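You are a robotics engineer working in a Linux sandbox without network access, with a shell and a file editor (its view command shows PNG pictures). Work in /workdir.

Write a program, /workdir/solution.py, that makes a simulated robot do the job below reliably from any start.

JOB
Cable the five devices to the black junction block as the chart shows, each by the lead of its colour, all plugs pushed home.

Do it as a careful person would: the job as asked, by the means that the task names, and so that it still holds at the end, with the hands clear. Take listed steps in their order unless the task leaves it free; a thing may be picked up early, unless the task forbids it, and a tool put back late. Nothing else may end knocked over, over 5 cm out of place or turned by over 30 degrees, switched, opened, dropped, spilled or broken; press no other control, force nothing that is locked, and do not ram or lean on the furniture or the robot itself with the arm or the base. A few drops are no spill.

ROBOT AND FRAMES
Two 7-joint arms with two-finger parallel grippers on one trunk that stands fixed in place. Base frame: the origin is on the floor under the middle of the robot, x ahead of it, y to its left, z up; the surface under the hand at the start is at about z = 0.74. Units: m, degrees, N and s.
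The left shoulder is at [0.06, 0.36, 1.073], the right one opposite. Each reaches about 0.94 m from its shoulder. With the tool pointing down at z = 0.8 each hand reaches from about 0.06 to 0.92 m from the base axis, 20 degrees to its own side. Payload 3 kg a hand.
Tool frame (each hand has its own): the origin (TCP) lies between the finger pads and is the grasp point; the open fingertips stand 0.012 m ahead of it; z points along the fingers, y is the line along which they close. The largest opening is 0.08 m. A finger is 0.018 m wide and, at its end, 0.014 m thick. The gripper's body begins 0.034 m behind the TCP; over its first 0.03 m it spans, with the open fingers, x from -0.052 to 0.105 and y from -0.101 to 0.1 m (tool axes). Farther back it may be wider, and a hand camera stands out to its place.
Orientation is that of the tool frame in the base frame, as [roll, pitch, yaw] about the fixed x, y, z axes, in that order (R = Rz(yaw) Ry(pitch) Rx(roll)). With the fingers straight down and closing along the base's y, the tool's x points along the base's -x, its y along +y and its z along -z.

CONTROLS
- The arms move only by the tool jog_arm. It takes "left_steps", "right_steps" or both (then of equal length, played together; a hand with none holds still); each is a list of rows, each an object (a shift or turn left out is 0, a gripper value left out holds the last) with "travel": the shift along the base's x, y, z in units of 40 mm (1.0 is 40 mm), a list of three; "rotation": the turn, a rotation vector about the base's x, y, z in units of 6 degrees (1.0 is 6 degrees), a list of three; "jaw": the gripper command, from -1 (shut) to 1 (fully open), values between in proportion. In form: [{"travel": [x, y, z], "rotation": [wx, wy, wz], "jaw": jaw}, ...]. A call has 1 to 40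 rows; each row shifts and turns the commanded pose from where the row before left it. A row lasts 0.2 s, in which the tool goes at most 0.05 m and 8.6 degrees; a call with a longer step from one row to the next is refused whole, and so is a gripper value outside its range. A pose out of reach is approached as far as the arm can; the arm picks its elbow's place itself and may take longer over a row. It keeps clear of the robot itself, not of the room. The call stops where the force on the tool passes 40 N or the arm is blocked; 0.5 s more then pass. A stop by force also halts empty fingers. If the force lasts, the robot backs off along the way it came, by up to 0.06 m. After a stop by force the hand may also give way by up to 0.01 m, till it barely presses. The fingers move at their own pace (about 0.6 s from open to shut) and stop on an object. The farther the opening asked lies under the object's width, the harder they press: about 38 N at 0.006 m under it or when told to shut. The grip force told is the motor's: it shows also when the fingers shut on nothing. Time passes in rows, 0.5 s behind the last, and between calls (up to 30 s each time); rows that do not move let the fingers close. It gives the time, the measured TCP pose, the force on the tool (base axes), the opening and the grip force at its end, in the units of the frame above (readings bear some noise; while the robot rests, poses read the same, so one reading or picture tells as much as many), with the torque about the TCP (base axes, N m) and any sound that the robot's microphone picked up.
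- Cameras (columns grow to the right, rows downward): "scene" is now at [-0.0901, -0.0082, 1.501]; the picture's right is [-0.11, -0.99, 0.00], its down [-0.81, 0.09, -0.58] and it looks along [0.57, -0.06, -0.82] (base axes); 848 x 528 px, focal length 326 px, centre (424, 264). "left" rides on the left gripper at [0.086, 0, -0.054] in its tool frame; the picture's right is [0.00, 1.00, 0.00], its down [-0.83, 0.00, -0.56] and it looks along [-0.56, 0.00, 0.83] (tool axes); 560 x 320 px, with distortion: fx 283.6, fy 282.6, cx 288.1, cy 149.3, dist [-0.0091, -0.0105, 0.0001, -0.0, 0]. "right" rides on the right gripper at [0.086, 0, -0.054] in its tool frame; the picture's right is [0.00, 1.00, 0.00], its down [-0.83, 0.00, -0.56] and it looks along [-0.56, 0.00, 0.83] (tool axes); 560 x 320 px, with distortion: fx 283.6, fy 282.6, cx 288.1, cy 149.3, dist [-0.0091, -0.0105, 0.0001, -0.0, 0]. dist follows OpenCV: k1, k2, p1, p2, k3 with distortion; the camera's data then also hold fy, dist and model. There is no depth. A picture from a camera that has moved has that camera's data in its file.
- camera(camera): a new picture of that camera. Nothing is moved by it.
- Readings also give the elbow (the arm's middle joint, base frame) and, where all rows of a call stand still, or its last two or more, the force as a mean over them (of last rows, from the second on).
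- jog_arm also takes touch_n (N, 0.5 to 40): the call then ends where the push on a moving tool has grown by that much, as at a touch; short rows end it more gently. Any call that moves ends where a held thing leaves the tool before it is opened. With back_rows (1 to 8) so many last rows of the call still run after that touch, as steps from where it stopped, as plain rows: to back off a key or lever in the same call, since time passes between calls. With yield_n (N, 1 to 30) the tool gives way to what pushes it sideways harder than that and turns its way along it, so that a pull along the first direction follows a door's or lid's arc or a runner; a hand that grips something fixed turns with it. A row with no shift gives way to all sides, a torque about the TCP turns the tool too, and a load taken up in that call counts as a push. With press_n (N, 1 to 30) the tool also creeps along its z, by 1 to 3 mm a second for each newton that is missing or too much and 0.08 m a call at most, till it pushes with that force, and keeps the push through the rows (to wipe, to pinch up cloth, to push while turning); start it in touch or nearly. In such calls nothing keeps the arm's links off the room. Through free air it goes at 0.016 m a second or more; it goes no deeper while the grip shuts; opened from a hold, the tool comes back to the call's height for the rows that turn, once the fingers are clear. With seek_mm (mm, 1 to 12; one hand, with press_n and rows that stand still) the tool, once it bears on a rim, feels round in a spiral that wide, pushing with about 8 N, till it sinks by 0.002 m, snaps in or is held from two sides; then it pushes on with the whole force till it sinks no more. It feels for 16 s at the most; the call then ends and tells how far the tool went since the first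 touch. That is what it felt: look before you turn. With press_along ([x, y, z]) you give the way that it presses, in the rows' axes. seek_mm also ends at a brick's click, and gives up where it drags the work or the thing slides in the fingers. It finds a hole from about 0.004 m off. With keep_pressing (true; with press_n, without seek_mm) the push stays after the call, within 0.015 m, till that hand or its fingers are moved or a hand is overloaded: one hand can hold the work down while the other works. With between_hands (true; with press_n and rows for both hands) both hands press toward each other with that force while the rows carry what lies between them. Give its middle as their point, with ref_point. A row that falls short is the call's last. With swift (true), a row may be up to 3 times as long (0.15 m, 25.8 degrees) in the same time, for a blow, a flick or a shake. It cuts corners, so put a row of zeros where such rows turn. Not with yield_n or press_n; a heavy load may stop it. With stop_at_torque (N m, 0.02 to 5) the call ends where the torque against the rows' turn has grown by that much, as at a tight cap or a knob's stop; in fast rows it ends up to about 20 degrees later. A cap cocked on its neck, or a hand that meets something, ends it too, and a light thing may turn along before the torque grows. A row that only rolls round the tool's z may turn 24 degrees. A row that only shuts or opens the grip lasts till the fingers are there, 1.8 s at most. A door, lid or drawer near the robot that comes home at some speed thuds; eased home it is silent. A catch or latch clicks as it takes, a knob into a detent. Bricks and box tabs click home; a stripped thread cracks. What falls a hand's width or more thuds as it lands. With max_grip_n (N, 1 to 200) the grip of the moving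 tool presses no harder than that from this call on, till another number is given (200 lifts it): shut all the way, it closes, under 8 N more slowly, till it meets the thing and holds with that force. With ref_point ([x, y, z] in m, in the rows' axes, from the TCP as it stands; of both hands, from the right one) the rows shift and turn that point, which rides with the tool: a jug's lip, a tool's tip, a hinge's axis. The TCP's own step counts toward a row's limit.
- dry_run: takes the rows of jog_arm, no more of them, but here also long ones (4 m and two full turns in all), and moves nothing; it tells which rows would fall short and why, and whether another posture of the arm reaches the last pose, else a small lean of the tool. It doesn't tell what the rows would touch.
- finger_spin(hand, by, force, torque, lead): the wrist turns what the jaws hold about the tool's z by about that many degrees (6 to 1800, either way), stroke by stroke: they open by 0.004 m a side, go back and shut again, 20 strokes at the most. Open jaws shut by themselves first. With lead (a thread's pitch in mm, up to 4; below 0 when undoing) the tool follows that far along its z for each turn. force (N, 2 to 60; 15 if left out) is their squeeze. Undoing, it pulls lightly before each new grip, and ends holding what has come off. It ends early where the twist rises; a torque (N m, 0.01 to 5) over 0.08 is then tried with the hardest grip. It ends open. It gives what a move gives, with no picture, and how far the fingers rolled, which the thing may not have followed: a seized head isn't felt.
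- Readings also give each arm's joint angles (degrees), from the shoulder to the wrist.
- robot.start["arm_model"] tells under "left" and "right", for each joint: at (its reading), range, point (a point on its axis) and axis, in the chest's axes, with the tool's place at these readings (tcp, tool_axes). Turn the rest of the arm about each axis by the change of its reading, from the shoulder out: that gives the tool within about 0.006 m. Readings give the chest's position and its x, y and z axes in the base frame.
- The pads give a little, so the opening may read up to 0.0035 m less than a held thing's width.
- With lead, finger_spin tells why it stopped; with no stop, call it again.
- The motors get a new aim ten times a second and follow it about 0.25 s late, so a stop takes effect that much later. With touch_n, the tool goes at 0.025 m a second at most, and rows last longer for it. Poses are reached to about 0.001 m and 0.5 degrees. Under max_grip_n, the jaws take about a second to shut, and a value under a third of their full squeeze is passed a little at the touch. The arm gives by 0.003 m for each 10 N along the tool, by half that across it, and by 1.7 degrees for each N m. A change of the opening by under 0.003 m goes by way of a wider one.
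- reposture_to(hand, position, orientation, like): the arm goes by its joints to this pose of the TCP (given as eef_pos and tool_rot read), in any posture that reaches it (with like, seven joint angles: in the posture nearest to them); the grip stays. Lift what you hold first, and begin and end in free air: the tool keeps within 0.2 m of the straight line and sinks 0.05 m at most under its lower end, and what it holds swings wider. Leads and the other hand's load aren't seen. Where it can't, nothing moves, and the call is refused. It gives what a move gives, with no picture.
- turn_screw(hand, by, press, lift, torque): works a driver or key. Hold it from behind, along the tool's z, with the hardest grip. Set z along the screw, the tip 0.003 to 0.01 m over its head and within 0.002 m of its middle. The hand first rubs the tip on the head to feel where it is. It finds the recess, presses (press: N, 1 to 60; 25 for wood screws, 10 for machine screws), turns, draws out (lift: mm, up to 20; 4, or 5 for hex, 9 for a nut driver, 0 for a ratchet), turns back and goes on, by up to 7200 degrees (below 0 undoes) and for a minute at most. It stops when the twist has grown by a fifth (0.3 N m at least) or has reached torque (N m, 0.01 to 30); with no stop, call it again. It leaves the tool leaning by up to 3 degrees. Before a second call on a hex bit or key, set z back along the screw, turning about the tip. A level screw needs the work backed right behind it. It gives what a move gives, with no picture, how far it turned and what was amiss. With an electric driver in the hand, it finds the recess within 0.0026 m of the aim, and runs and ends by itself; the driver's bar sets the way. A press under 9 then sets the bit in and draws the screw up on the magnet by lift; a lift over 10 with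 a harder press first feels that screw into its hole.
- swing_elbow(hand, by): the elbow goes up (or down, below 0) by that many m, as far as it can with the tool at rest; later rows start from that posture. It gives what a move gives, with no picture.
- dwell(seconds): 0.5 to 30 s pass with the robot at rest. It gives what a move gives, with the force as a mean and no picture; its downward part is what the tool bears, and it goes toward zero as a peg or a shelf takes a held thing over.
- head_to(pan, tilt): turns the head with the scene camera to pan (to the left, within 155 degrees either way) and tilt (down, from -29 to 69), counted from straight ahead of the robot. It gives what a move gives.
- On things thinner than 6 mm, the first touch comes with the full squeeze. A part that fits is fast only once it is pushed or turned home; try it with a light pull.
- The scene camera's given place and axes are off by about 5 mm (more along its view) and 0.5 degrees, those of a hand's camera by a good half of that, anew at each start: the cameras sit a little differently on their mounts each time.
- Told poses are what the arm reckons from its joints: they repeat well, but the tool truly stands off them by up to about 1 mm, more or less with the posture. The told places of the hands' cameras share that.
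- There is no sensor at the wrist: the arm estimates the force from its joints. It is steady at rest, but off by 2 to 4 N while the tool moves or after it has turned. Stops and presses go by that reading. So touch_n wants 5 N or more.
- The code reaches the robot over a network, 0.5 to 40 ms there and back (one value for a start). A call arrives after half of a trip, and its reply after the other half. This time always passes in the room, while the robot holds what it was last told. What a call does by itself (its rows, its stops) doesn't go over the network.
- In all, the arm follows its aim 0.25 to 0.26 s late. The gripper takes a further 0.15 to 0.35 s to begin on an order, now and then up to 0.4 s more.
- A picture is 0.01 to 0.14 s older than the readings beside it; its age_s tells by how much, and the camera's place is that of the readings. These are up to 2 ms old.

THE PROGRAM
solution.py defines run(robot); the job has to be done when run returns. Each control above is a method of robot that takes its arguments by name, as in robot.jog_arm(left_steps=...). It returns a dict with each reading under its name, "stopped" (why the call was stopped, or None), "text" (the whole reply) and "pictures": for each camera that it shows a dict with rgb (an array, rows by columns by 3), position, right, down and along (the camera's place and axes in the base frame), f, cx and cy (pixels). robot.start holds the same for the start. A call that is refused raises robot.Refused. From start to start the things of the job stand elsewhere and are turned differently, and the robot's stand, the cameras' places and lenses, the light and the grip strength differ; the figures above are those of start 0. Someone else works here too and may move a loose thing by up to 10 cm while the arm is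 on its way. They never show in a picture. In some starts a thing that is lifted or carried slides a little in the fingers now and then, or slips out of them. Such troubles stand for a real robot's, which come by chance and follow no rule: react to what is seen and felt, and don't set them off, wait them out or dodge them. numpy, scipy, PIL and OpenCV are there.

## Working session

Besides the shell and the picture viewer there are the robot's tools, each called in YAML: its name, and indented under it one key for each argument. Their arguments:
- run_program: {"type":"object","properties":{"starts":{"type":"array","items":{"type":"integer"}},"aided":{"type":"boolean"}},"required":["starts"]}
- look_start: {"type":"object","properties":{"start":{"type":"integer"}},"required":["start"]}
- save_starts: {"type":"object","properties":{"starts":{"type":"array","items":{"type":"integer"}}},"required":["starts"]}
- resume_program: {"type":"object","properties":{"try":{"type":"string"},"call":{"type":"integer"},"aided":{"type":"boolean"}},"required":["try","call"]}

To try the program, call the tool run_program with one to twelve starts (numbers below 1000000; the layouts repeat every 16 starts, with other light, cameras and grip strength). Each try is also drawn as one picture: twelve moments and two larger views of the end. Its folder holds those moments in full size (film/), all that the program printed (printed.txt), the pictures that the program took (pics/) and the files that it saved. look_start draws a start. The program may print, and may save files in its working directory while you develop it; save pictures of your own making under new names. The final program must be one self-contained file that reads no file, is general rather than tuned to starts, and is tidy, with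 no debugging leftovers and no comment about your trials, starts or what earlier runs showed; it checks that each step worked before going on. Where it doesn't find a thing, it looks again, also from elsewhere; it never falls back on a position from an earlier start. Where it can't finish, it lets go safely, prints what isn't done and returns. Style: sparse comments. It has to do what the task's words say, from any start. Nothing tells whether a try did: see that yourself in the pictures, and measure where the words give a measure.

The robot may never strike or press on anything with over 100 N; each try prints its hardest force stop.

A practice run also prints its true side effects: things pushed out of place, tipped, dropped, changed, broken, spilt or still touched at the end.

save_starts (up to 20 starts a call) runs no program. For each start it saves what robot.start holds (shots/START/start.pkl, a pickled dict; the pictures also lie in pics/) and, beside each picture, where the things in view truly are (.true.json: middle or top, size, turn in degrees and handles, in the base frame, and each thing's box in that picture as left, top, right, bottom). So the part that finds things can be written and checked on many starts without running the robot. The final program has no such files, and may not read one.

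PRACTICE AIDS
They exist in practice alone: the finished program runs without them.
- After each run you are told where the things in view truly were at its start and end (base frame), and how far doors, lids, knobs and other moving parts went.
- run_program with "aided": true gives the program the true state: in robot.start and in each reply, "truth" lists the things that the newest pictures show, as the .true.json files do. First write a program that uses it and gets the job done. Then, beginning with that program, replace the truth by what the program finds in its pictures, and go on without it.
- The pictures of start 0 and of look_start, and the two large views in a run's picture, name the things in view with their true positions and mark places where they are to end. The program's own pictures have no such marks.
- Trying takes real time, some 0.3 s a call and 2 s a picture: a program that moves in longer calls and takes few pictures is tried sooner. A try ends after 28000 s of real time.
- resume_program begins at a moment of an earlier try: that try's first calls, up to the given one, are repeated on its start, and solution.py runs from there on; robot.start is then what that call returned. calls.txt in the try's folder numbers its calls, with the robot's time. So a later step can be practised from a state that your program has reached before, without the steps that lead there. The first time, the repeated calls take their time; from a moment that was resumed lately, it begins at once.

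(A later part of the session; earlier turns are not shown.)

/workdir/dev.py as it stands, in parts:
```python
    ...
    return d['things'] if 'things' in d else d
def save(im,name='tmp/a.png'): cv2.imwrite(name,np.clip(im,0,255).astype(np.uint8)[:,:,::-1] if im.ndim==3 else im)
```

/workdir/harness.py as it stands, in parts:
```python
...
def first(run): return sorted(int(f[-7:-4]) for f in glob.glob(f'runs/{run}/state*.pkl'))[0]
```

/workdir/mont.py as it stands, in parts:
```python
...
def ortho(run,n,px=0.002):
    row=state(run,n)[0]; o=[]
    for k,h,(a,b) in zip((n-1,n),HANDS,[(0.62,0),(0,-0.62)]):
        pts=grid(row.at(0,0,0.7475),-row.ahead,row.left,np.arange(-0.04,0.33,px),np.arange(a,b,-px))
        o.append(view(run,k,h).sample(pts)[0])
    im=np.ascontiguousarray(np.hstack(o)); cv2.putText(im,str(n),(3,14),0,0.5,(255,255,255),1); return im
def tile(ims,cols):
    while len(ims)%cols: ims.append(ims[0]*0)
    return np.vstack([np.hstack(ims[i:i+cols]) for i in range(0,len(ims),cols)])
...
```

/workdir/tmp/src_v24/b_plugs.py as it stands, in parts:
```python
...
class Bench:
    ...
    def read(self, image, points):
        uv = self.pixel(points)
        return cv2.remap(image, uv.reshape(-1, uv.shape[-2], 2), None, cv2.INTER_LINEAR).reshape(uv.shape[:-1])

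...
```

```bash
cd /workdir; sed -n 210,255p src/d_job.py; cat src/b_zgrasp.py; cat src/a_geom.py
```

```text
        for other in self.loose:
            if other.colour != plug.colour and low - 0.06 < self.row.side(other.pos) < high + 0.06:
                cost += np.interp(self.row.depth(other.pos), (0.12, 0.2, 0.26) if mate.home else (0.08, 0.13, 0.17), (3, 2, 0))
        return cost

    def options(self, plug, socket, bench, others, final=True):
        """The best grasp of each sort, cheapest first."""
        around = Surroundings(bench, plug, [p for p in others if p is not plug])
        best = {}
        for grasp in sorted((*side_grasps(plug, around), *end_grasps(plug, around), *corner_grasps(plug, around)), key=lambda g: g.cost):
            grasp.cost += 0.8 * self.setbacks[socket, grasp.kind]
            if (final or not grasp.final) and grasp.cost < 7 and self.clear(*grasp.pose(), grasp.opening):
                best.setdefault((grasp.kind, round(grasp.lean / 22), round(wrap(grasp.yaw - plug.yaw) / 100)), grasp)
        return sorted(best.values(), key=lambda g: g.cost)

    def hover(self, plug, grasp):
        poses = [(plug.pos + 0.112 * UP - back * heading(grasp.yaw), tool_rot(grasp.yaw, lean), OPEN)
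                 for back, lean in ((0.0, min(grasp.lean, 4)), (0.03, 8), (0.05, 14), (0.07, 20))]
        return next((pose for pose in poses if self.clear(*pose)), poses[-1])

    def seat(self, hand, socket, reach, rise, lean):
        """The hand's pose when a plug is home whose tip lies `reach` ahead of the TCP and `rise` under it."""
        return socket.place[hand] - (reach - NOSE_IN) * self.row.ahead + rise * UP, tool_rot(self.row.yaw, lean)

    def carry_path(self, pick):
        grasp, offset = pick.grasp, pick.grasp.pos - pick.plug.pos
        pos, rot = self.seat(pick.hand, pick.socket, TIP - offset @ pick.plug.way, offset[2], grasp.lean)
        path = [grasp.pose(0.045)]
        if abs(grasp.yaw) > 120:
            path.append((path[0][0], tool_rot(np.sign(grasp.yaw) * 90, grasp.lean)))
        return path + [(pos - back * self.row.ahead + up * UP, rot) for back, up in ((0.075, 0.032), (0.035, 0.008), (0.019, 0), (0, 0))]

    def free_spot(self, plug, socket):
        """A place nearby where the plug would lie clear of the other leads, and that few of them bar."""
        bench = self.bench_of(plug)
        around = Surroundings(bench, plug, [p for p in self.loose if np.linalg.norm(p.pos - plug.pos) > 0.012])
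        taken = (around.height > 0) & (cv2.dilate(bench.shares[plug.colour], disc(5)) < 0.3)
        room = cv2.distanceTransform((~taken & bench.seen).astype(np.uint8), cv2.DIST_L2, 3) / 1000
        spots = bench.points[::6, ::6]
        shift, depth, side = spots - plug.pos, self.row.depth(spots), self.row.side(spots)
        barred = cv2.blur(taken.astype(np.float32), (7, 7))
        crossed = np.mean([bench.read(barred, plug.pos + part * shift) for part in np.linspace(0.1, 1, 20)], 0)
        base = (4 + 40 * crossed) * np.linalg.norm(shift, axis=2) + 4 * np.maximum(-shift @ plug.way, 0)
        base += 10 * np.maximum(depth - 0.2, 0) + 20 * np.maximum(0.37 - spots[..., 0], 0)
        base += 50 * np.maximum(np.abs(side) - 0.52, 0)
        if self.mate(socket).home:


TIP = 0.034
NOSE_IN = 0.0115


def hand_shape(opening):
    """Points on the fingers, and on the rest of the hand, in the tool's frame."""
    fingers = [(x, side * (opening / 2 + y), z) for x in (-0.009, 0.009) for side in (1, -1)
               for y, z in ((0, 0.012), (0.014, 0.012), (0, -0.01), (0.016, -0.01), (0.012, -0.022), (0.028, -0.022))]
    body = [(x, y, z) for x in (-0.022, 0.0, 0.028) for y in np.arange(-0.1, 0.101, 0.01) for z in (-0.034, -0.1)]
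    boxes = [(x, y, z) for x, z in ((-0.052, -0.046), (-0.052, -0.085), (0.06, -0.04), (0.094, -0.048)) for y in (-0.018, 0, 0.018)]
    return np.array(fingers), np.array(body + boxes)


def collides(pos, rot, opening, row, sockets):
    fingers, rest = (pos + part @ rot.T for part in hand_shape(opening))
    points = np.vstack([fingers, rest])
    depth, side, height = row.depth(points), row.side(points), points[:, 2] - TABLE
    sides = [s.side for s in sockets]
    along_row = (side < max(sides) + 0.05) & (side > min(sides) - 0.05)
    hit = along_row & (((depth < 0.002) & (height < 0.083)) | ((depth < -0.0095) & (height < 0.225)))
    for socket in sockets:
        if socket.home:
            hit |= (np.abs(side - socket.side) < 0.01) & (height < np.interp(depth, (0.04, 0.05, 0.08, 0.081), (0.051, 0.046, 0.04, -1)))
    return bool(hit.any() or rest[:, 2].min() < TABLE + 0.016)


class Grasp:
    """A way to take a lead. With a final one its plug can be pushed in; the other kinds only serve to move it."""

    WIDTHS = {"final": (0.0122, 0.0156), "side": (0.011, 0.018), "ends": (0.024, 0.05), "corners": (0.024, 0.058), "cable": (0.0015, 0.008)}

    def __init__(self, kind, pos, yaw, lean, opening, cost):
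        self.kind, self.pos, self.yaw, self.lean, self.opening, self.cost = kind, pos, wrap(yaw), lean, opening, cost
        self.rot = tool_rot(yaw, lean)
        self.final = kind == "final"
        self.width = None

    def pose(self, above=0.0):
        return self.pos + above * UP, self.rot

    def holds(self, width):
        return self.WIDTHS[self.kind][0] < width < self.WIDTHS[self.kind][1]


def tip_drop(lean):
    """How far the fingers' lowest corner lies under the TCP."""
    return 0.012 * np.cos(np.radians(lean)) + 0.009 * np.sin(np.radians(abs(lean)))


class Surroundings:
    """How high other leads lie around a plug, in mm."""

    def __init__(self, bench, plug, others):
        self.bench = bench
        offset = bench.points - plug.pos
        along, across = offset @ plug.way, np.abs(offset @ plug.left)
        own = (along > -0.075) & (along < TIP + 0.006) & (across < np.interp(along, (-0.075, -0.022), (0.02, 0.012)))
        tinted = {colour: bench.shares[colour] > 0.5 for colour in TINTS}
        lying = np.any([mask & ~(own & (colour == plug.colour)) for colour, mask in tinted.items()], 0)
        # Dark patches count as the black lead only if they reach beyond the shadows under the others.
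        dark = cv2.morphologyEx((bench.shares["black"] > 0.7).astype(np.uint8), cv2.MORPH_OPEN, disc(3)) > 0
        dark &= ~(own & (((along > 0.02) & (across < 0.008)) | (plug.colour == "black")))
        shaded = own | (cv2.dilate(np.any(list(tinted.values()), 0).astype(np.uint8), disc(11)) > 0)
        count, labels = cv2.connectedComponents(dark.astype(np.uint8))
        lying |= dark & (np.bincount(labels[~shaded & (bench.shares["black"] > 0.9)], minlength=count) > 20)[labels]
        self.height = 5 * cv2.morphologyEx(lying.astype(np.float32), cv2.MORPH_OPEN, np.ones((2, 2)))
        for other in others:
            outline = [other.pos + a * other.way + b * other.left for a, b in
                       ((-0.014, -0.008), (0.025, -0.008), (TIP, -0.005), (TIP, 0.005), (0.025, 0.008), (-0.014, 0.008))]
            cv2.fillPoly(self.height, [bench.pixel(np.array(outline)).astype(np.int32)], 15)

    def amounts(self, centre, yaw, along, across, above=0):
        """Square centimetres covered higher than that, to the left and to the right of a line."""
        strips = [grid(centre, heading(yaw), heading(yaw + turn), np.arange(*along, 0.001), np.arange(*across, 0.001)) for turn in (90, -90)]
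        return np.array([(self.bench.read(self.height, strip) > above + 1).sum() / 100 for strip in strips])


def side_grasps(plug, around):
    """Fingers beside the plug. If they come down askew, the plug turns as they shut."""
    crossed = around.amounts(plug.pos, plug.yaw, (-0.016, 0.026), (0, 0.014)).min() > 0.15
    hemmed_in = around.amounts(plug.pos, plug.yaw, (-0.016, 0.008), (0, 0.014)).sum() > 0.7
    for kind, turn, lean, shifts, base in (("final", 0, 20, (-0.003, -0.007), max(2.0 * crossed, 0.5 * hemmed_in)), ("side", 0, 4, (0, -0.006, 0.007, 0.014), 1.0),
                                           ("side", 0, 24, (0,), 1.2), ("side", 180, 4, (0, 0.007), 1.3), ("cable", 0, 4, (-0.04, -0.055), 2.6)):
        for shift, skew in itertools.product(shifts, (0, 12, 24) if kind == "final" else (0, 20, 38)):
            yaw = wrap(plug.yaw + turn)
            yaw -= np.clip(yaw, -skew, skew)
            opening = 0.027 + 0.0004 * skew
            centre = plug.pos * [1, 1, 0] + TABLE * UP + shift * plug.way
            under = lambda start, end, above=0: around.amounts(centre, yaw, (-0.012, 0.012), (start, end), above).sum()
            cost = base + skew / 40 + 20 * abs(shift - shifts[0]) + 3 * under(0, opening / 2 + 0.016, 10) + 2 * under(0, 0.006)
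            over_cable = under(0.006, opening / 2 + 0.015) > 0.15
            gap = 0.0048 if over_cable else 0.0012
            yield Grasp(kind, centre + (gap + tip_drop(lean)) * UP, yaw, lean, opening, cost + 0.3 * over_cable + 1.4 * hemmed_in * (kind != "cable"))


def end_grasps(plug, around):
    """Fingertips on the plug's nose and on its back, above the cable: this fits in close to the devices."""
    for turn, skew, (lean, short) in itertools.product((90, -90), (0, 10, 20), ((12, 0), (20, 0), (26, 0.002), (-25, 0))):
        yaw = wrap(plug.yaw + turn)
        yaw -= np.clip(yaw, -skew, skew)
        centre = plug.pos * [1, 1, 0] + TABLE * UP + 0.009 * plug.way
        cost = 1.6 + abs(lean - 10) / 100 + 0.4 * (lean > 20) + skew / 20 + abs(yaw) / 300
        cost += 1.5 * around.amounts(centre, yaw, (-0.01, 0.012), (0.016, 0.048), 10).sum()
        rise = 0.0097 + 0.012 / np.cos(np.radians(lean)) - short * np.tan(np.radians(lean))
        grasp = Grasp("ends", centre - short * heading(yaw) + rise * UP, yaw, lean, 0.066, cost)
        grasp.rot = Rotation.from_rotvec(5 * plug.left, degrees=True).as_matrix() @ grasp.rot
        yield grasp


def corner_grasps(plug, around):
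    """The same with the front corners of the fingertips, which stand on the bench; the one at the nose toes in."""
    for turn, (toe, extra), lean in itertools.product((90, -90), ((14, 0), (7, 0.05), (0, 0.5)), (20, 26)):
        yaw, tilt = plug.yaw + turn, np.radians(lean)
        back = 0.001 + 0.012 * np.sin(tilt) + 0.009 * np.cos(tilt) - 0.0225 * np.sin(np.radians(toe))
        centre = plug.pos * [1, 1, 0] + TABLE * UP + 0.009 * plug.way - back * heading(yaw)
        cost = 1.7 + extra + (lean - 20) / 30 + abs(wrap(yaw)) / 300
        cost += 0.3 * around.amounts(centre, yaw, (-0.006, 0.008), (0.016, 0.048)).sum()
        cost += 1.5 * around.amounts(centre, yaw, (-0.012, 0.014), (0.016, 0.048), 10).sum()
        yield Grasp("corners", centre + (0.0008 + tip_drop(lean)) * UP, yaw + np.sign(turn) * toe, lean, 0.066, cost)


def cable_grasps(spot, around):
    clutter = around.amounts(spot.pos, spot.yaw, (-0.015, 0.015), (0, 0.03)).sum()
    for turn, skew, lean in itertools.product((0, 180), (0, 25, 45), (4, 22, -22)):
        yaw = wrap(spot.yaw + turn)
        yaw -= np.clip(yaw, -skew, skew)
        pos = spot.pos * [1, 1, 0] + (TABLE + 0.0003 + tip_drop(lean)) * UP
        yield Grasp("cable", pos, yaw, lean, 0.024 + 0.0004 * skew, clutter + skew / 50 + abs(lean - 4) / 100 + abs(yaw) / 300)
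import collections
import itertools

import cv2
import numpy as np
from scipy import ndimage, optimize
from scipy.spatial.transform import Rotation

TABLE = 0.74
UP = np.array([0.0, 0.0, 1.0])
HANDS = ("left", "right")
SIDE = {"left": 1, "right": -1}


def unit(v):
    return np.asarray(v, float) / np.linalg.norm(v)


def heading(yaw):
    return np.array([np.cos(np.radians(yaw)), np.sin(np.radians(yaw)), 0.0])


def yaw_of(v):
    return float(np.degrees(np.arctan2(v[1], v[0])))


def wrap(angle):
    return (angle + 180.0) % 360.0 - 180.0


def tool_rot(yaw, lean):
    """Fingers down and leaning toward `yaw`, with the camera behind them."""
    return Rotation.from_euler("ZY", [yaw, -lean], degrees=True).as_matrix() @ np.diag([-1.0, 1.0, -1.0])


class View:
    """A picture with its camera."""

    def __init__(self, pic):
        self.rgb = np.ascontiguousarray(pic["rgb"])
        self.pos = np.array(pic["position"], float)
        self.axes = np.array([pic["right"], pic["down"], pic["along"]], float)
        self.focal = np.array([pic["f"], pic.get("fy", pic["f"])], float)
        self.centre = np.array([pic["cx"], pic["cy"]], float)
        self.k = np.array(pic.get("dist", [0.0, 0.0]), float)[:2]
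        self.hidden = np.zeros(self.rgb.shape[:2], np.uint8)

    def stretch(self, xy):
        r2 = np.minimum((xy ** 2).sum(-1, keepdims=True), 2.5)
        return 1 + self.k[0] * r2 + self.k[1] * r2 ** 2

    def project(self, points):
        c = (np.asarray(points) - self.pos) @ self.axes.T
        xy = c[..., :2] / np.maximum(c[..., 2:], 1e-4)
        return xy * self.stretch(xy) * self.focal + self.centre

    def ray(self, uv):
        seen = xy = (np.asarray(uv, float) - self.centre) / self.focal
        for _ in range(4):
            xy = seen / self.stretch(xy)
        return unit(np.append(xy, 1.0) @ self.axes)

    def sample(self, points):
        """Colours at a grid of points, and which of them the picture shows."""
        uv = self.project(points).astype(np.float32)
        rgb = cv2.remap(self.rgb, uv, None, cv2.INTER_LINEAR, borderMode=cv2.BORDER_REPLICATE)
        hidden = cv2.remap(self.hidden, uv, None, cv2.INTER_NEAREST, borderValue=1)
        return rgb.astype(np.float32), hidden == 0


def grid(origin, down, right, rows, cols):
    """Points of a plane: origin + rows[i] * down + cols[j] * right."""
    return origin + np.asarray(rows)[:, None, None] * down + np.asarray(cols)[None, :, None] * right


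def disc(size):
    return cv2.getStructuringElement(cv2.MORPH_ELLIPSE, (size, size))


def box_mean(image, r0, r1, c0, c1):
    """At each pixel, the mean over rows r0..r1 and columns c0..c1 counted from it."""
    mean = cv2.blur(image, (c1 - c0 + 1, r1 - r0 + 1), borderType=cv2.BORDER_REPLICATE)
    return ndimage.shift(mean, (-((r0 + r1 + 1) // 2), -((c0 + c1 + 1) // 2)), order=0, mode="nearest")
```

```bash
cd /workdir; cat tmp/tr1.py; cat harness.py; cat devtail.py; cat lg.sh; cat mont.py; cat src/b_row.py | head -60
```

```text
exec(open('harness.py').read())
from scipy import sparse
from scipy.sparse import csgraph
import time
class Overview(Bench):
    def __init__(self, left, right):
        cut = round(1000 * (left.origin - right.origin) @ left.row.left) + 90
        join = lambda a, b: np.hstack([b[:, :cut], a[:, 90:]])
        self.row, self.origin, self.points, self.seen = right.row, right.origin, join(left.points, right.points), join(left.seen, right.seen)
        self.shares = {colour: join(left.shares[colour], right.shares[colour]) for colour in COLOURS}
        self.rgb = join(left.rgb, right.rgb)
    def trace(self, colour, start, end):
        shares = {c: s ** (4 if c == "black" else 1) for c, s in self.shares.items()}
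        toll = 1 + 10 * (1 - shares[colour]) + 30 * (1 - np.max(list(shares.values()), 0))
        index = np.arange(toll.size).reshape(toll.shape)
        a, b = np.append(index[:-1], index[:, :-1]), np.append(index[1:], index[:, 1:])
        first, last = (np.linalg.norm(self.points - place, axis=2).argmin() for place in (start, end))
        before = csgraph.dijkstra(sparse.csr_matrix((toll.flat[a] + toll.flat[b], (a, b)), (toll.size,) * 2), False, last, True)[1]
        path = [first]
        while path[-1] != last:
            path.append(before[path[-1]])
        seen = np.array([shares[c].flat[path] for c in COLOURS])
        top = [COLOURS[k] if seen[k, i] > 0.6 and shares[colour].flat[path[i]] < 0.3 else None for i, k in enumerate(seen.argmax(0))]
        return path, top
if __name__=='__main__':
  ims=[]
  for run in sys.argv[1:]:
    run,_,n=run.partition(':')
    j=job(run,int(n) if n else first(run))
    o=Overview(j.benches['left'],j.benches['right'])
    im=np.clip(o.rgb,0,255).astype(np.uint8).copy(); out=[]
    for c in COLOURS:
        pair=sorted([p for p in j.loose if p.colour==c],key=lambda p:-j.row.side(p.pos))
        if len(pair)<2: out.append(c[:2]+':?'); continue
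        t=time.time(); path,top=o.trace(c,pair[0].pos,pair[1].pos)
        runs=[(k,list(g)) for k,g in itertools.groupby(zip(path,top),key=lambda x:x[1]) if k]
        out.append(c[:2]+':'+','.join('%s%d@%.0f'%(k[:2],len(g),1000*j.row.side(o.points.reshape(-1,3)[g[0][0]])) for k,g in runs))
        for k,g in runs:
            y,x=np.unravel_index(g[0][0],o.seen.shape); cv2.circle(im,(int(x),int(y)),12,(255,255,255) if len(g)>1 else (255,0,0),1)
    print(run,n,'L%d'%(int(run.split('start')[1])%16),'  '.join(out),'%.1fs'%(time.time()-t))
    im=im[:270,160:-160][:,::-1].copy(); cv2.putText(im,run[9:]+' '+n,(3,260),0,0.8,(255,0,0),2); ims.append(im)
  save(tile(ims[:16],2))
exec(open('mont.py').read().split("if __name__")[0])
for f in ('src/c_arms.py','src/d_job.py'): exec(open(f).read())
def job(run,n):
    j=Job.__new__(Job); j.row,j.mount,j.sockets=state(run,n); j.setbacks=collections.Counter(); j.berths={}
    j.ends={c:sorted((s for s in j.sockets if s.colour==c),key=lambda s:s.on_block) for c in COLOURS}
    vs={'left':view(run,n-1,'left'),'right':view(run,n,'right')}
    j.withdraw=lambda v=0:None; j.look=lambda h:vs[h]; j.reaches=lambda *a:True
    j.survey(0); return j
def first(run): return sorted(int(f[-7:-4]) for f in glob.glob(f'runs/{run}/state*.pkl'))[0]


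import pickle as _pk, time as _time
np.set_printoptions(precision=3, suppress=True, linewidth=200)
_LOG = []
def _log(*a):
    with open('log.txt', 'a') as f: print(*a, file=f)
def _d(j, p): return 'd%.3f u%.3f' % (j.row.depth(p), j.row.side(p))
_N = [0]
def _wrap(cls, name, after):
    f = getattr(cls, name)
    def g(self, *a, **k):
        r = f(self, *a, **k); after(self, r, *a, **k); return r
    setattr(cls, name, g)
def _look(self, v, cam):
    _N[0] += 1; _pk.dump(vars(v), open('v%03d.pkl' % _N[0], 'wb'))
_wrap(Arms, 'look', _look)
def _move(self, ok, paths, *a, **k):
    if not ok and not (k.get('touch_n') == 20 or (len(paths) == 2 and not self.now['stopped'])):
        _log('    move', list(paths), k, 'ok' if ok else 'SHORT', self.now.get('heard'), str(self.now['stopped'])[:110], [(self.pose(h)[0], self.joints(h).round()) for h in paths] if not k else '')
_wrap(Arms, 'move', _move)
_wrap(Arms, 'reposture', lambda s, r, h, *a: _log('    reposture', h, r, s.joints(h).round(), s.now['time_s']))
_wrap(Arms, 'can_follow', lambda s, r, paths: r or _log('    cannot follow', [(h, p[1][0], round(yaw_of(-p[1][1][:, 0]))) for h, p in paths.items() if len(p) > 1], s._why))
def _sv(j, r, v):
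    _log('T%.0f survey v%d' % (j.arms.now['time_s'], _N[0]), ' '.join('%s(%.0f,%.0f,%.0f|%.2f)' % (p.colour[:2], 1000 * j.row.depth(p.pos), 1000 * j.row.side(p.pos), p.yaw, p.score) for p in j.loose))
    _pk.dump((vars(j.row), j.mount, [vars(s) for s in j.sockets]), open('state%03d.pkl' % _N[0], 'wb'))
_wrap(Job, 'survey', _sv)
def _ch(j, r):
    for p in r or [None]:
        _log('  choose', p and (p.hand, p.plug.colour, _d(j, p.plug.pos), 'to %.3f' % p.socket.side, p.grasp and (p.grasp.kind, round(p.grasp.yaw), p.grasp.lean, round(float(p.grasp.cost), 2))))
        if p and p.spot: _log('  spot', _d(j, p.spot.pos))
_wrap(Job, 'choose_plug', _ch)
_wrap(Job, 'choose_lead', lambda j, r: r and _ch(j, r))
_wrap(Job, 'close_look', lambda j, r, p, o: _log('  close v%d' % _N[0], r and ('off', ((r.plug.pos - p.plug.pos) * 1000).round(1), round(float(r.plug.score), 2), r.grasp.kind, r.grasp.lean, 'z%.4f' % r.grasp.pos[2], round(float(r.grasp.cost), 2))))
_wrap(Job, 'take', lambda j, r, h, g: _log('  take', r, 'w', g.width, 'z%.4f' % j.arms.pose(h)[0][2]))
_wrap(Job, 'put_down', lambda j, r, g, paths: _log('  put', r, *[_d(j, j.arms.pose(h)[0]) for h in paths]))
_wrap(Job, 'push_home', lambda j, r, h, seat: _log('  push', r, ((j.arms.pose(h)[0] - seat[0]) * 1000).round(1), 'w', j.arms.width(h), j.arms.now.get('heard'), str(j.arms.now['stopped'])[:70], j.arms.joints(h).round()))
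_wrap(Job, 'learn_layout', lambda j, r: _log('layout', r, j.row and j.row.centre, {h: (m * 1000).round(1) for h, m in j.mount.items()}, j.arms.now['time_s']))
_wrap(Job, 'tug', lambda j, r, s: _log('  tugged', s.colour, '%.3f' % s.side))
_wrap(Job, 'retest', lambda j, r, s: _log('  retested', s.colour, '%.3f' % s.side, s.home, s.doubtful))
_wrap(Job, 'check_row', lambda j, r: _log('  check_row v%d' % _N[0], [s.colour for s in j.sockets if s.doubtful]))
_wrap(Job, 'work', lambda j, r: print('time', j.arms.now['time_s'], 'home', sum(s.home for s in j.sockets), 'cpu', round(_time.process_time())))
_wrap(Arms, 'call', lambda s, r, name, **k: r.get('heard') not in (None, 'snap', []) and _log('    HEARD', r.get('heard'), name))

_PH = Job.push_home
def _push(self, hand, seat):
    steps = []; note = self.arms.note
    def spy(reply, goals=None):
        r = note(reply, goals)
        steps.append('      ~ %s F%s w%.4f %s %s' % (((self.arms.pose(hand)[0] - seat[0]) * 1000).round(1), np.round(reply[hand + '_wrist_force']), self.arms.width(hand), reply.get('heard'), str(reply['stopped'])[28:150]))
        return r
    self.arms.note = spy
    start = ((self.arms.pose(hand)[0] - seat[0]) * 1000).round(1)
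    r = _PH(self, hand, seat)
    del self.arms.note
    if len(steps) > 1 and not getattr(self, '_re', 0): _log('      from', start, '\n' + '\n'.join(steps))
    return r
Job.push_home = _push
_RT = Job.retest
def _rt(self, s):
    self._re = 1; _RT(self, s); self._re = 0
Job.retest = _rt
_wrap(Arms, 'call', lambda s, r, name, **k: 'passed its limit' in str(r.get('stopped')) and _log('    FORCE', name, {a: b for a, b in k.items() if 'steps' not in a}, r['stopped'][:60], r['time_s']))

_wrap(Arms, 'call', lambda s, r, name, **k: name == 'dry_run' and setattr(s, '_why', r['text'][:260].replace('\n', ' ')))
Arms._why = ''
_wrap(Job, 'finish', lambda j, r, p, seat: p.socket.doubtful and _log('  DOUBT'))
#!/bin/bash
# lg.sh RUN : one line per action
python - "$@" <<'P'
import sys,re
for run in sys.argv[1:]:
    print('==',run); out=[]; cf=0
    for l in open(f'/workdir/runs/{run}/log.txt'):
        l=re.sub(r'\s+',' ',l.replace("'",'').replace('array','')).strip()
        m=re.match(r'T(\d+) survey v(\d+)',l)
        if m: out.append(f'\nv{m[2]}'); continue
        if l.startswith('cannot follow'): cf+=1; continue
        if l.startswith('choose'):
            m=re.match(r'choose \((\w+), (\w+), d(\S+) u(\S+), to (\S+), (.*)\)',l)
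            out.append((f'[cf{cf}]' if cf else '')+(f'{m[1][0]} {m[2][:2]}({float(m[3])*1000:.0f},{float(m[4])*1000:.0f})>{float(m[5])*1000:.0f} {m[6].replace(", ",",")}' if m else 'NONE')); cf=0; continue
        if l.startswith('close'):
            if 'None' in l: out.append('CLOSE-NONE')
            else:
                m=re.search(r'\]\), ([\d.]+), (\w+), (\S+),',l); out.append(f'{m[2][0]}{m[1][1:]}')
            continue
        if l.startswith('take True') or l.startswith('reposture') and 'True' in l or l.startswith('layout True'): continue
        if l.startswith('push True'): out.append('OK'); continue
        if l.startswith('put True'): out.append('put'); continue
        if re.match(r'move \[\w+\] \{step: 0.00[38], touch_n',l) or l.startswith('move [left, right] {} SHORT None None'): continue
        if l.startswith('~'): out.append('\n     '+l[:120]); continue
        out.append('|'+l[:125])
    print(' '.join(out))
P
exec(open('dev.py').read())
def obj(cls,d):
    o=cls.__new__(cls); o.__dict__.update(d); return o
def state(run,n):
    ns=sorted(int(f[-7:-4]) for f in glob.glob(f'runs/{run}/state*.pkl'))
    n=max([k for k in ns if k<=n] or ns[:1])
    r,m,s=pickle.load(open(f'runs/{run}/state{n:03d}.pkl','rb'))
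    return obj(Row,r),m,[obj(Socket,k) for k in s]
def view(run,n,h=None):
    v=obj(View,pickle.load(open(f'runs/{run}/v{n:03d}.pkl','rb')))
    return correct(v,state(run,n)[1][h]) if h else v
def ortho(run,n,px=0.002):
    row=state(run,n)[0]; o=[]
    for k,h,(a,b) in zip((n-1,n),HANDS,[(0.62,0),(0,-0.62)]):
        pts=grid(row.at(0,0,0.7475),-row.ahead,row.left,np.arange(-0.04,0.33,px),np.arange(a,b,-px))
        o.append(view(run,k,h).sample(pts)[0])
    im=np.ascontiguousarray(np.hstack(o)); cv2.putText(im,str(n),(3,14),0,0.5,(255,255,255),1); return im
def tile(ims,cols):
    while len(ims)%cols: ims.append(ims[0]*0)
    return np.vstack([np.hstack(ims[i:i+cols]) for i in range(0,len(ims),cols)])
if __name__=='__main__':
    run=sys.argv[1]
    ns=[int(a) for a in sys.argv[2:]] or sorted(int(f[-7:-4]) for f in glob.glob(f'runs/{run}/state*.pkl'))
    save(tile([ortho(run,n,0.0024 if len(ns)>6 else 0.0016) for n in ns],3 if len(ns)>6 else 2))


PITCH = 0.046


class Row:
    """The upright plane of the devices' faces; `ahead` points into it."""

    def __init__(self, centre, yaw):
        self.centre = np.array([centre[0], centre[1], 0.0])
        self.yaw = yaw
        self.ahead, self.left = heading(yaw), heading(yaw + 90)

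    def at(self, depth, side, z):
        return self.centre - depth * self.ahead + side * self.left + z * UP

    def depth(self, points):
        return (self.centre - points) @ self.ahead

    def side(self, points):
        return (points - self.centre) @ self.left


def find_block(view):
    """The row, roughly, from the five white labels of the junction block."""
    best, row = 0.6, None
    rows, cols = np.arange(0.35, 0.9, PITCH / 16), np.arange(-0.5, 0.5, PITCH / 16)
    for yaw in np.arange(-15, 15.1, 1.5):
        points = grid((TABLE + 0.066) * UP, heading(yaw), heading(yaw + 90), rows, cols)
        light = np.log(view.sample(points)[0].mean(2) + 20)
        label, gap = box_mean(light, -2, 2, -3, 3), box_mean(light, -2, 2, -2, 2)
        label = label - np.maximum(np.roll(gap, -8, 1), np.roll(gap, 8, 1))
        five = [np.roll(label, 16 * k, 1) for k in range(-2, 3)]
        score = np.mean(five, 0) + np.min(five, 0)
        if score.max() > best:
            best, row = score.max(), Row(points[np.unravel_index(score.argmax(), score.shape)], yaw)
    return row


def find_rings(view, row):
    """Points of the row's plane that the picture is round about."""
    px = 0.0005
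    points = grid(row.at(0, row.side(view.pos), TABLE), UP, row.left, np.arange(0.008, 0.076, px), np.arange(-0.19, 0.19, px))
    rgb, seen = view.sample(points)
    tone = np.sqrt(rgb)
    radius = np.hypot(*np.mgrid[-24:25, -24:25])
    bands = [np.maximum(1 - np.abs(radius - r) / 2, 0) for r in range(8, 24, 2)]
    whole = sum(bands)
    mean = cv2.filter2D(tone, -1, whole / whole.sum())
    spread = (cv2.filter2D(tone ** 2, -1, whole / whole.sum()) - mean ** 2).sum(2)
    rings = sum(float(band.sum() / whole.sum()) * (cv2.filter2D(tone, -1, band / band.sum()) - mean) ** 2 for band in bands)
    inside = cv2.erode(seen.astype(np.uint8), disc(41), borderValue=0)
    score = rings.sum(2) / (spread + 0.15) * inside
    peaks = np.argwhere((score == cv2.dilate(score, np.ones((61, 61)))) & (score > 0.45))
    return [points[i, j] for i, j in peaks]


def meeting_point(rays):
    across = [np.eye(3) - np.outer(way, way) for _, way in rays]
    point = np.linalg.solve(sum(across), sum(a @ start for a, (start, _) in zip(across, rays)))
```

```bash
cd /workdir; grep -n "def free_spot" -A 52 src/d_job.py | sed -n 12,56p
```

```text
253-        base += 10 * np.maximum(depth - 0.2, 0) + 20 * np.maximum(0.37 - spots[..., 0], 0)
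254-        base += 50 * np.maximum(np.abs(side) - 0.52, 0)
255-        if self.mate(socket).home:
256-            base += 100 * np.maximum(np.hypot(depth - 0.03, side - self.mate(socket).side) - 0.45, 0)
257-        best = np.inf, None
258-        for turn in (0, -20, 20, -40, 40):
259-            way = heading(plug.yaw + turn)
260-            lack = np.max([need - bench.read(room, spots + along * way) for along, need in ((-0.03, 0.012), (-0.003, 0.034), (0.025, 0.016))], 0)
261-            cost = base + 40 * np.maximum(lack, 0) + 100 * np.maximum(lack - 0.015, 0) + abs(turn) / 100 + 3 * max(-way @ self.row.ahead, 0)
262-            cost += 100 * np.maximum(np.interp(way @ self.row.ahead, (0.5, 0.95), (0.13, 0.085)) - depth, 0)
263-            if cost.min() < best[0]:
264-                best = cost.min(), Plug(plug.colour, spots[np.unravel_index(cost.argmin(), cost.shape)], plug.yaw + turn)
265-        return best[1]
266-
267-    def shift_path(self, pick):
268-        plug, grasp, spot = pick.plug, pick.grasp, pick.spot or self.free_spot(pick.plug, pick.socket)
269-        turn = Rotation.from_euler("z", spot.yaw - plug.yaw, degrees=True).as_matrix()
270-        pos, rot = spot.pos + turn @ (grasp.pos - plug.pos), turn @ grasp.rot
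271-        if not self.clear(pos, rot, grasp.opening):
272-            rot = grasp.rot
273-        away = 0.5 * self.row.ahead * (self.row.depth(plug.pos) < 0.06)
274-        return [(grasp.pos + pick.lift * (UP - away), grasp.rot), (pos + pick.lift * UP, rot), (pos + 0.01 * UP, rot), (pos, rot)]
275-
276-    def alone(self, paths):
277-        """The paths, with a hand that has none sent out of the way."""
278-        return {hand: paths.get(hand, [self.parked(hand)]) for hand in HANDS}
279-
280-    def in_reach(self, *picks):
281-        """Whether the arms can follow the whole way of these picks, including the way back out."""
282-        routes = {}
283-        for pick in picks:
284-            path = self.carry_path(pick) if pick.grasp.final else self.shift_path(pick)
285-            routes[pick.hand] = [self.hover(pick.plug, pick.grasp), pick.grasp.pose(), *path, (path[-1][0] + 0.035 * UP, path[-1][1])]
286-        return self.arms.can_follow(self.alone(routes))
287-
288-    def order(self):
289-        """Each loose plug's place in the order. Where leads cross, the upper one goes first, or it would be carried along."""
290-        costs = {plug: self.order_cost(plug, self.socket_for(plug)) for plug in self.loose}
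291-        order = dict(costs)
292-        for plug in self.loose:
293-            colour = costs[plug] > 0 and self.bench_of(plug).cover(plug, 0.2)
294-            for upper in self.loose:
```

```bash
cd /workdir; cat > tmp/firsts.py <<'E'
exec(open('harness.py').read())
runs={}
for r in sorted(glob.glob('runs/02[234]_start*')):
    s=int(r.split('start')[1]); runs[s%16]=r[5:]
ims=[]
for L in range(16):
    if L in runs:
        im=ortho(runs[L],first(runs[L]),0.0016)[:, 20:-20].copy(); cv2.putText(im,'L%d %s'%(L,runs[L]),(40,16),0,0.55,(255,255,0),2); ims.append(im)
print(runs)
save(tile(ims[:8],2)); import shutil; shutil.copy('tmp/a.png','tmp/b.png'); save(tile(ims[8:],2))
E
python tmp/firsts.py
```

```text
{1: '024_start1', 2: '023_start18', 3: '024_start3', 4: '024_start20', 5: '024_start21', 6: '023_start22', 8: '024_start24', 9: '023_start25', 10: '024_start26', 12: '023_start28', 14: '024_start30', 15: '024_start31', 0: '024_start16', 7: '024_start23', 11: '024_start27', 13: '024_start29'}
```

View /workdir/tmp/b.png

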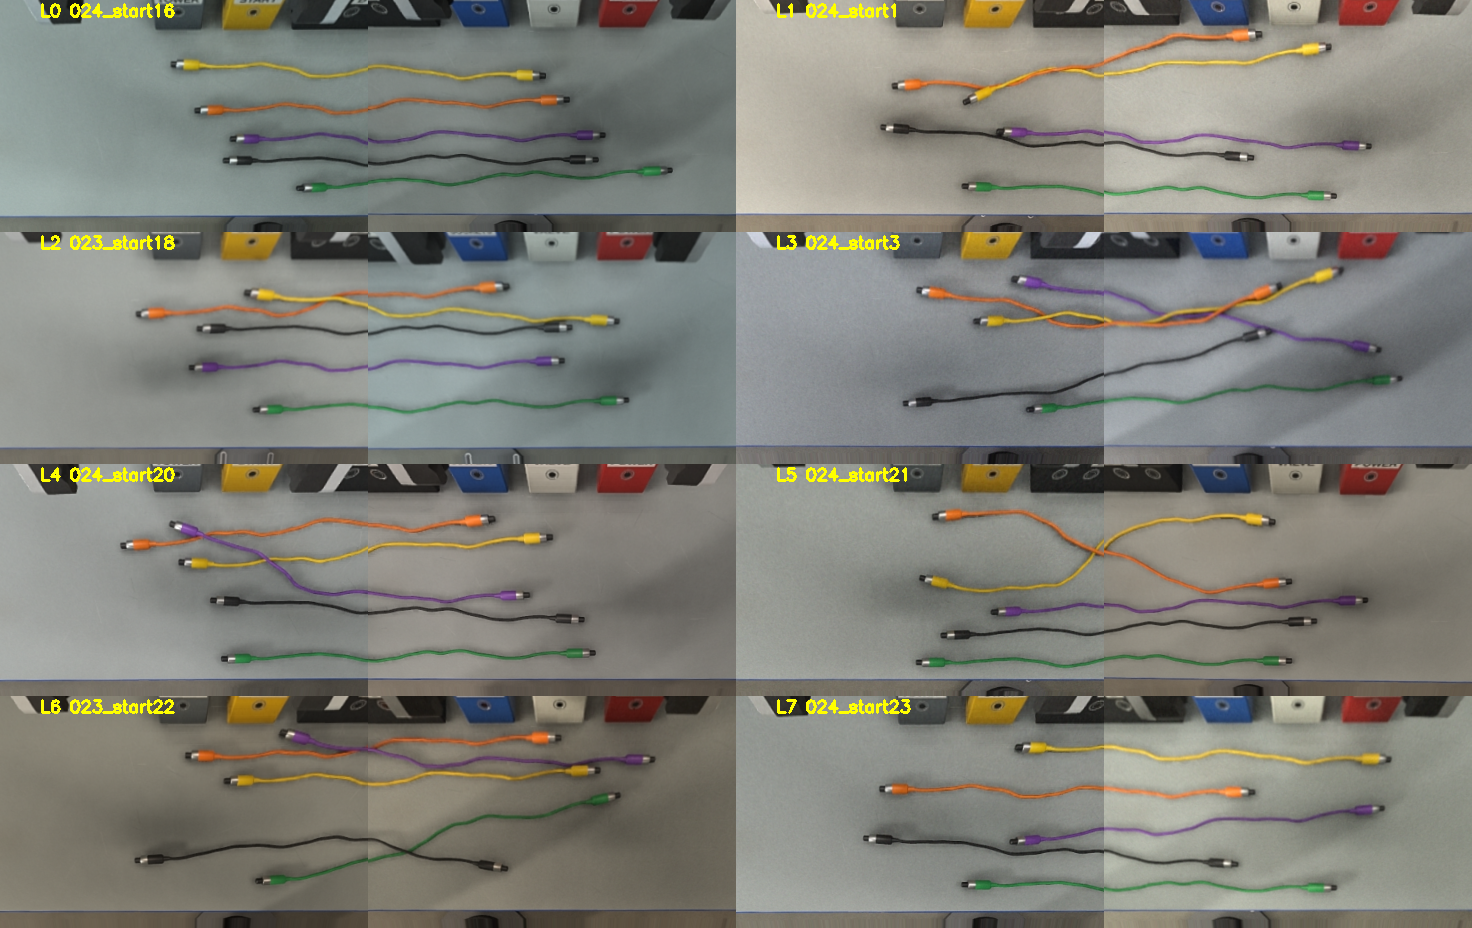

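View /workdir/tmp/a.png

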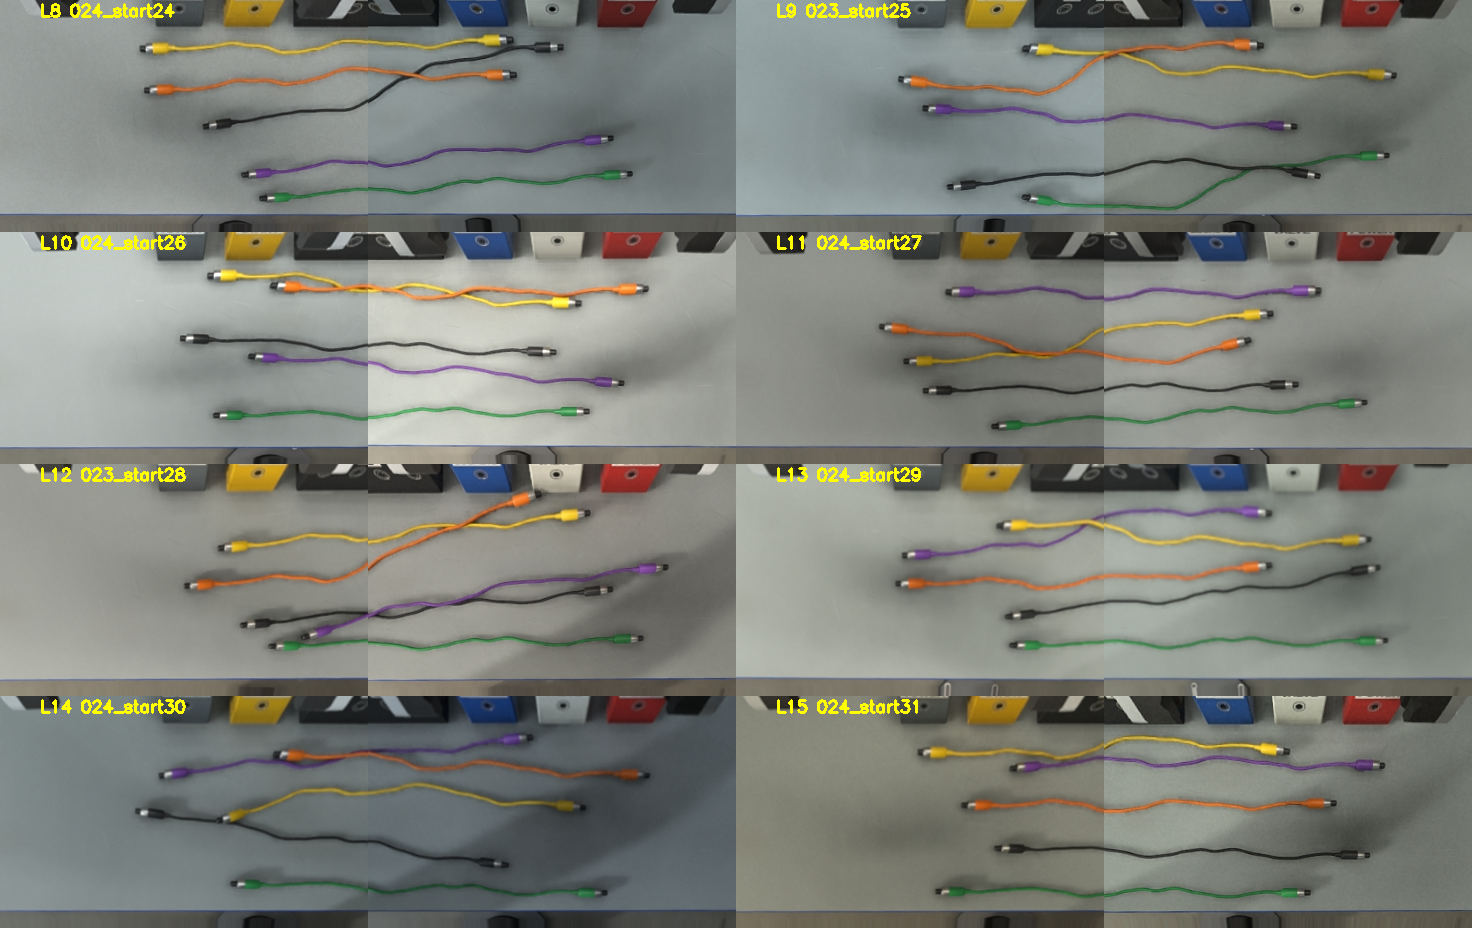

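```bash
cd /workdir; grep -n -B8 -A12 "FORCE" runs/024_start21/log.txt | cut -c1-260 | grep -v "survey" | head -60; echo ======; grep -n -B8 -A8 "FORCE" runs/024_start31/log.txt | cut -c1-260 | grep -v survey | head -50
```

```text
153-  push True [-1.3  0.7 -0.3] w 0.0138 snap stopped in row 9 (right hand): the force on the tool changed by as muc [-124.  -30.  156.  138.   -3.   -2.   40.]
154-    reposture right True [ 11. -27.  13. 146.  12.  75.  17.] 489.9
156-  choose ('left', 'orange', 'd0.210 u0.493', 'to 0.298', ('final', 94, 20, 0.0))
157-  close v67 ('off', array([-1. , -1.5,  0. ]), 0.88, 'final', 20, 'z0.7556', 0.0)
158-  take True w 0.0138 z0.7558
159-  push True [-2.   0.9 -0.2] w 0.0138 snap stopped in row 9 (left hand): the force on the tool changed by as much [ 17.  30. -34. 141. -73. -21.  64.]
160-    move ['left'] {} SHORT None None [(array([0.482, 0.4  , 0.917]), array([  56.,   22.,  -76.,  136., -126.,  -32.,  118.]))]
161:    FORCE reposture_to {'hand': 'left', 'position': [np.float64(0.3659269773947333), np.float64(0.4013426353751881), np.float64(1.055)], 'orientation': [np.float64(180.0), np.float64(-14.999999999999996), np.float64(180.0)], 'like': [0.0, -20.0, 0.0, 140.0
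162-    reposture left False [ 33.   4. -46. 143. -76.   6.  71.] 516.2
163-    reposture right True [ 10. -27.  14. 146.  12.  76.  17.] 518.0
165-  choose ('right', 'yellow', 'd0.135 u-0.468', 'to -0.303', ('final', -58, 20, 0.6))
166:    FORCE jog_arm {} stopped in row 2 (left hand): the force on the tool passed i 521.9
167-    move ['left', 'right'] {} SHORT None stopped in row 2 (left hand): the force on the tool passed its limit at 40 N (the readings are from after the  [(array([0.575, 0.415, 0.943]), array([ 33.,   3., -46., 144., -73.,   7.,  67.])), (array([ 0.368, -0.2
168-  close v69 None
169:    FORCE jog_arm {} stopped in row 2 (left hand): the force on the tool passed i 522.7
170-    move ['left', 'right'] {} SHORT None stopped in row 2 (left hand): the force on the tool passed its limit at 40 N (the readings are from after the  [(array([0.567, 0.415, 0.944]), array([ 33.,   2., -46., 145., -77.,   7.,  71.])), (array([ 0.367, -0.2
171-    reposture left True [ -9. -33.   2. 150.  -1.  77.  -7.] 526.0
173-  choose ('right', 'yellow', 'd0.134 u-0.468', 'to -0.303', ('side', -83, 4, 1.0))
174-  close v72 ('off', array([ 4., -1.,  0.]), 0.89, 'side', 4, 'z0.7538', 1.0)
175-  take True w 0.0139 z0.7541
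176-    move ['right'] {'step': 0.008, 'touch_n': 6} SHORT None stopped in row 2 (right hand): the force on the tool changed by as much as was asked; the commanded pose now l 
177-  put True d0.133 u-0.440
179-  choose ('right', 'yellow', 'd0.137 u-0.438', 'to -0.303', ('final', -71, 20, 0.78))
180-  close v75 ('off', array([ 4.5, -1.5,  0. ]), 0.89, 'final', 20, 'z0.7556', 0.78)
181-  take True w 0.0138 z0.7560
======
125-    reposture right True [  6. -30.  12. 148.  10.  76.  12.] 370.0
127-    cannot follow [('left', array([0.305, 0.431, 0.756]), 98)] left hand would fall short: row 2 (row 2: joint 4 at its end (1 is at the shoulder); short by 0.01 m and 5.0 degrees; another posture of the arm reaches the last pose)
128-  choose ('left', 'orange', 'd0.197 u0.484', 'to 0.290', ('final', 94, 20, 0.0))
129-  close v51 ('off', array([-0.5, -1. ,  0. ]), 0.84, 'final', 20, 'z0.7556', 0.0)
130-  take True w 0.0136 z0.7550
131-  push True [-1.9 -1.1 -0.2] w 0.0136 snap stopped in row 10 (left hand): the force on the tool changed by as muc [-150.  -32.  140.  142.  -68.  -22.   68.]
132-    move ['left'] {} SHORT None None [(array([0.487, 0.353, 0.912]), array([-114.,  -26.,  100.,  138., -119.,  -32.,  119.]))]
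133:    FORCE reposture_to {'hand': 'left', 'position': [np.float64(0.3660361420024193), np.float64(0.36128084950698236), np.float64(1.055)], 'orientation': [np.float64(180.0), np.float64(-14.999999999999996), np.float64(180.0)], 'like': [0.0, -20.0, 0.0, 140.
134-    reposture left False [-81. -36.  82. 151. -80.   8. 103.] 394.0
135-    reposture right True [  7. -30.  11. 148.  10.  76.  13.] 395.5
137-  choose ('right', 'yellow', 'd0.208 u-0.441', 'to -0.312', ('final', -87, 20, 0.0))
138-  close v54 ('off', array([ 1.5, -1. ,  0. ]), 0.88, 'final', 20, 'z0.7556', 0.0)
139-  take True w 0.0136 z0.7557
140-  push True [0.2 0.6 0.1] w 0.0136 snap stopped in row 10 (right hand): the force on the tool changed by as mu [-146.  -26.  157.  148.  -24.  -12.   38.]
141-    reposture right True [  6. -30.  12. 148.  10.  76.  12.] 422.6
```

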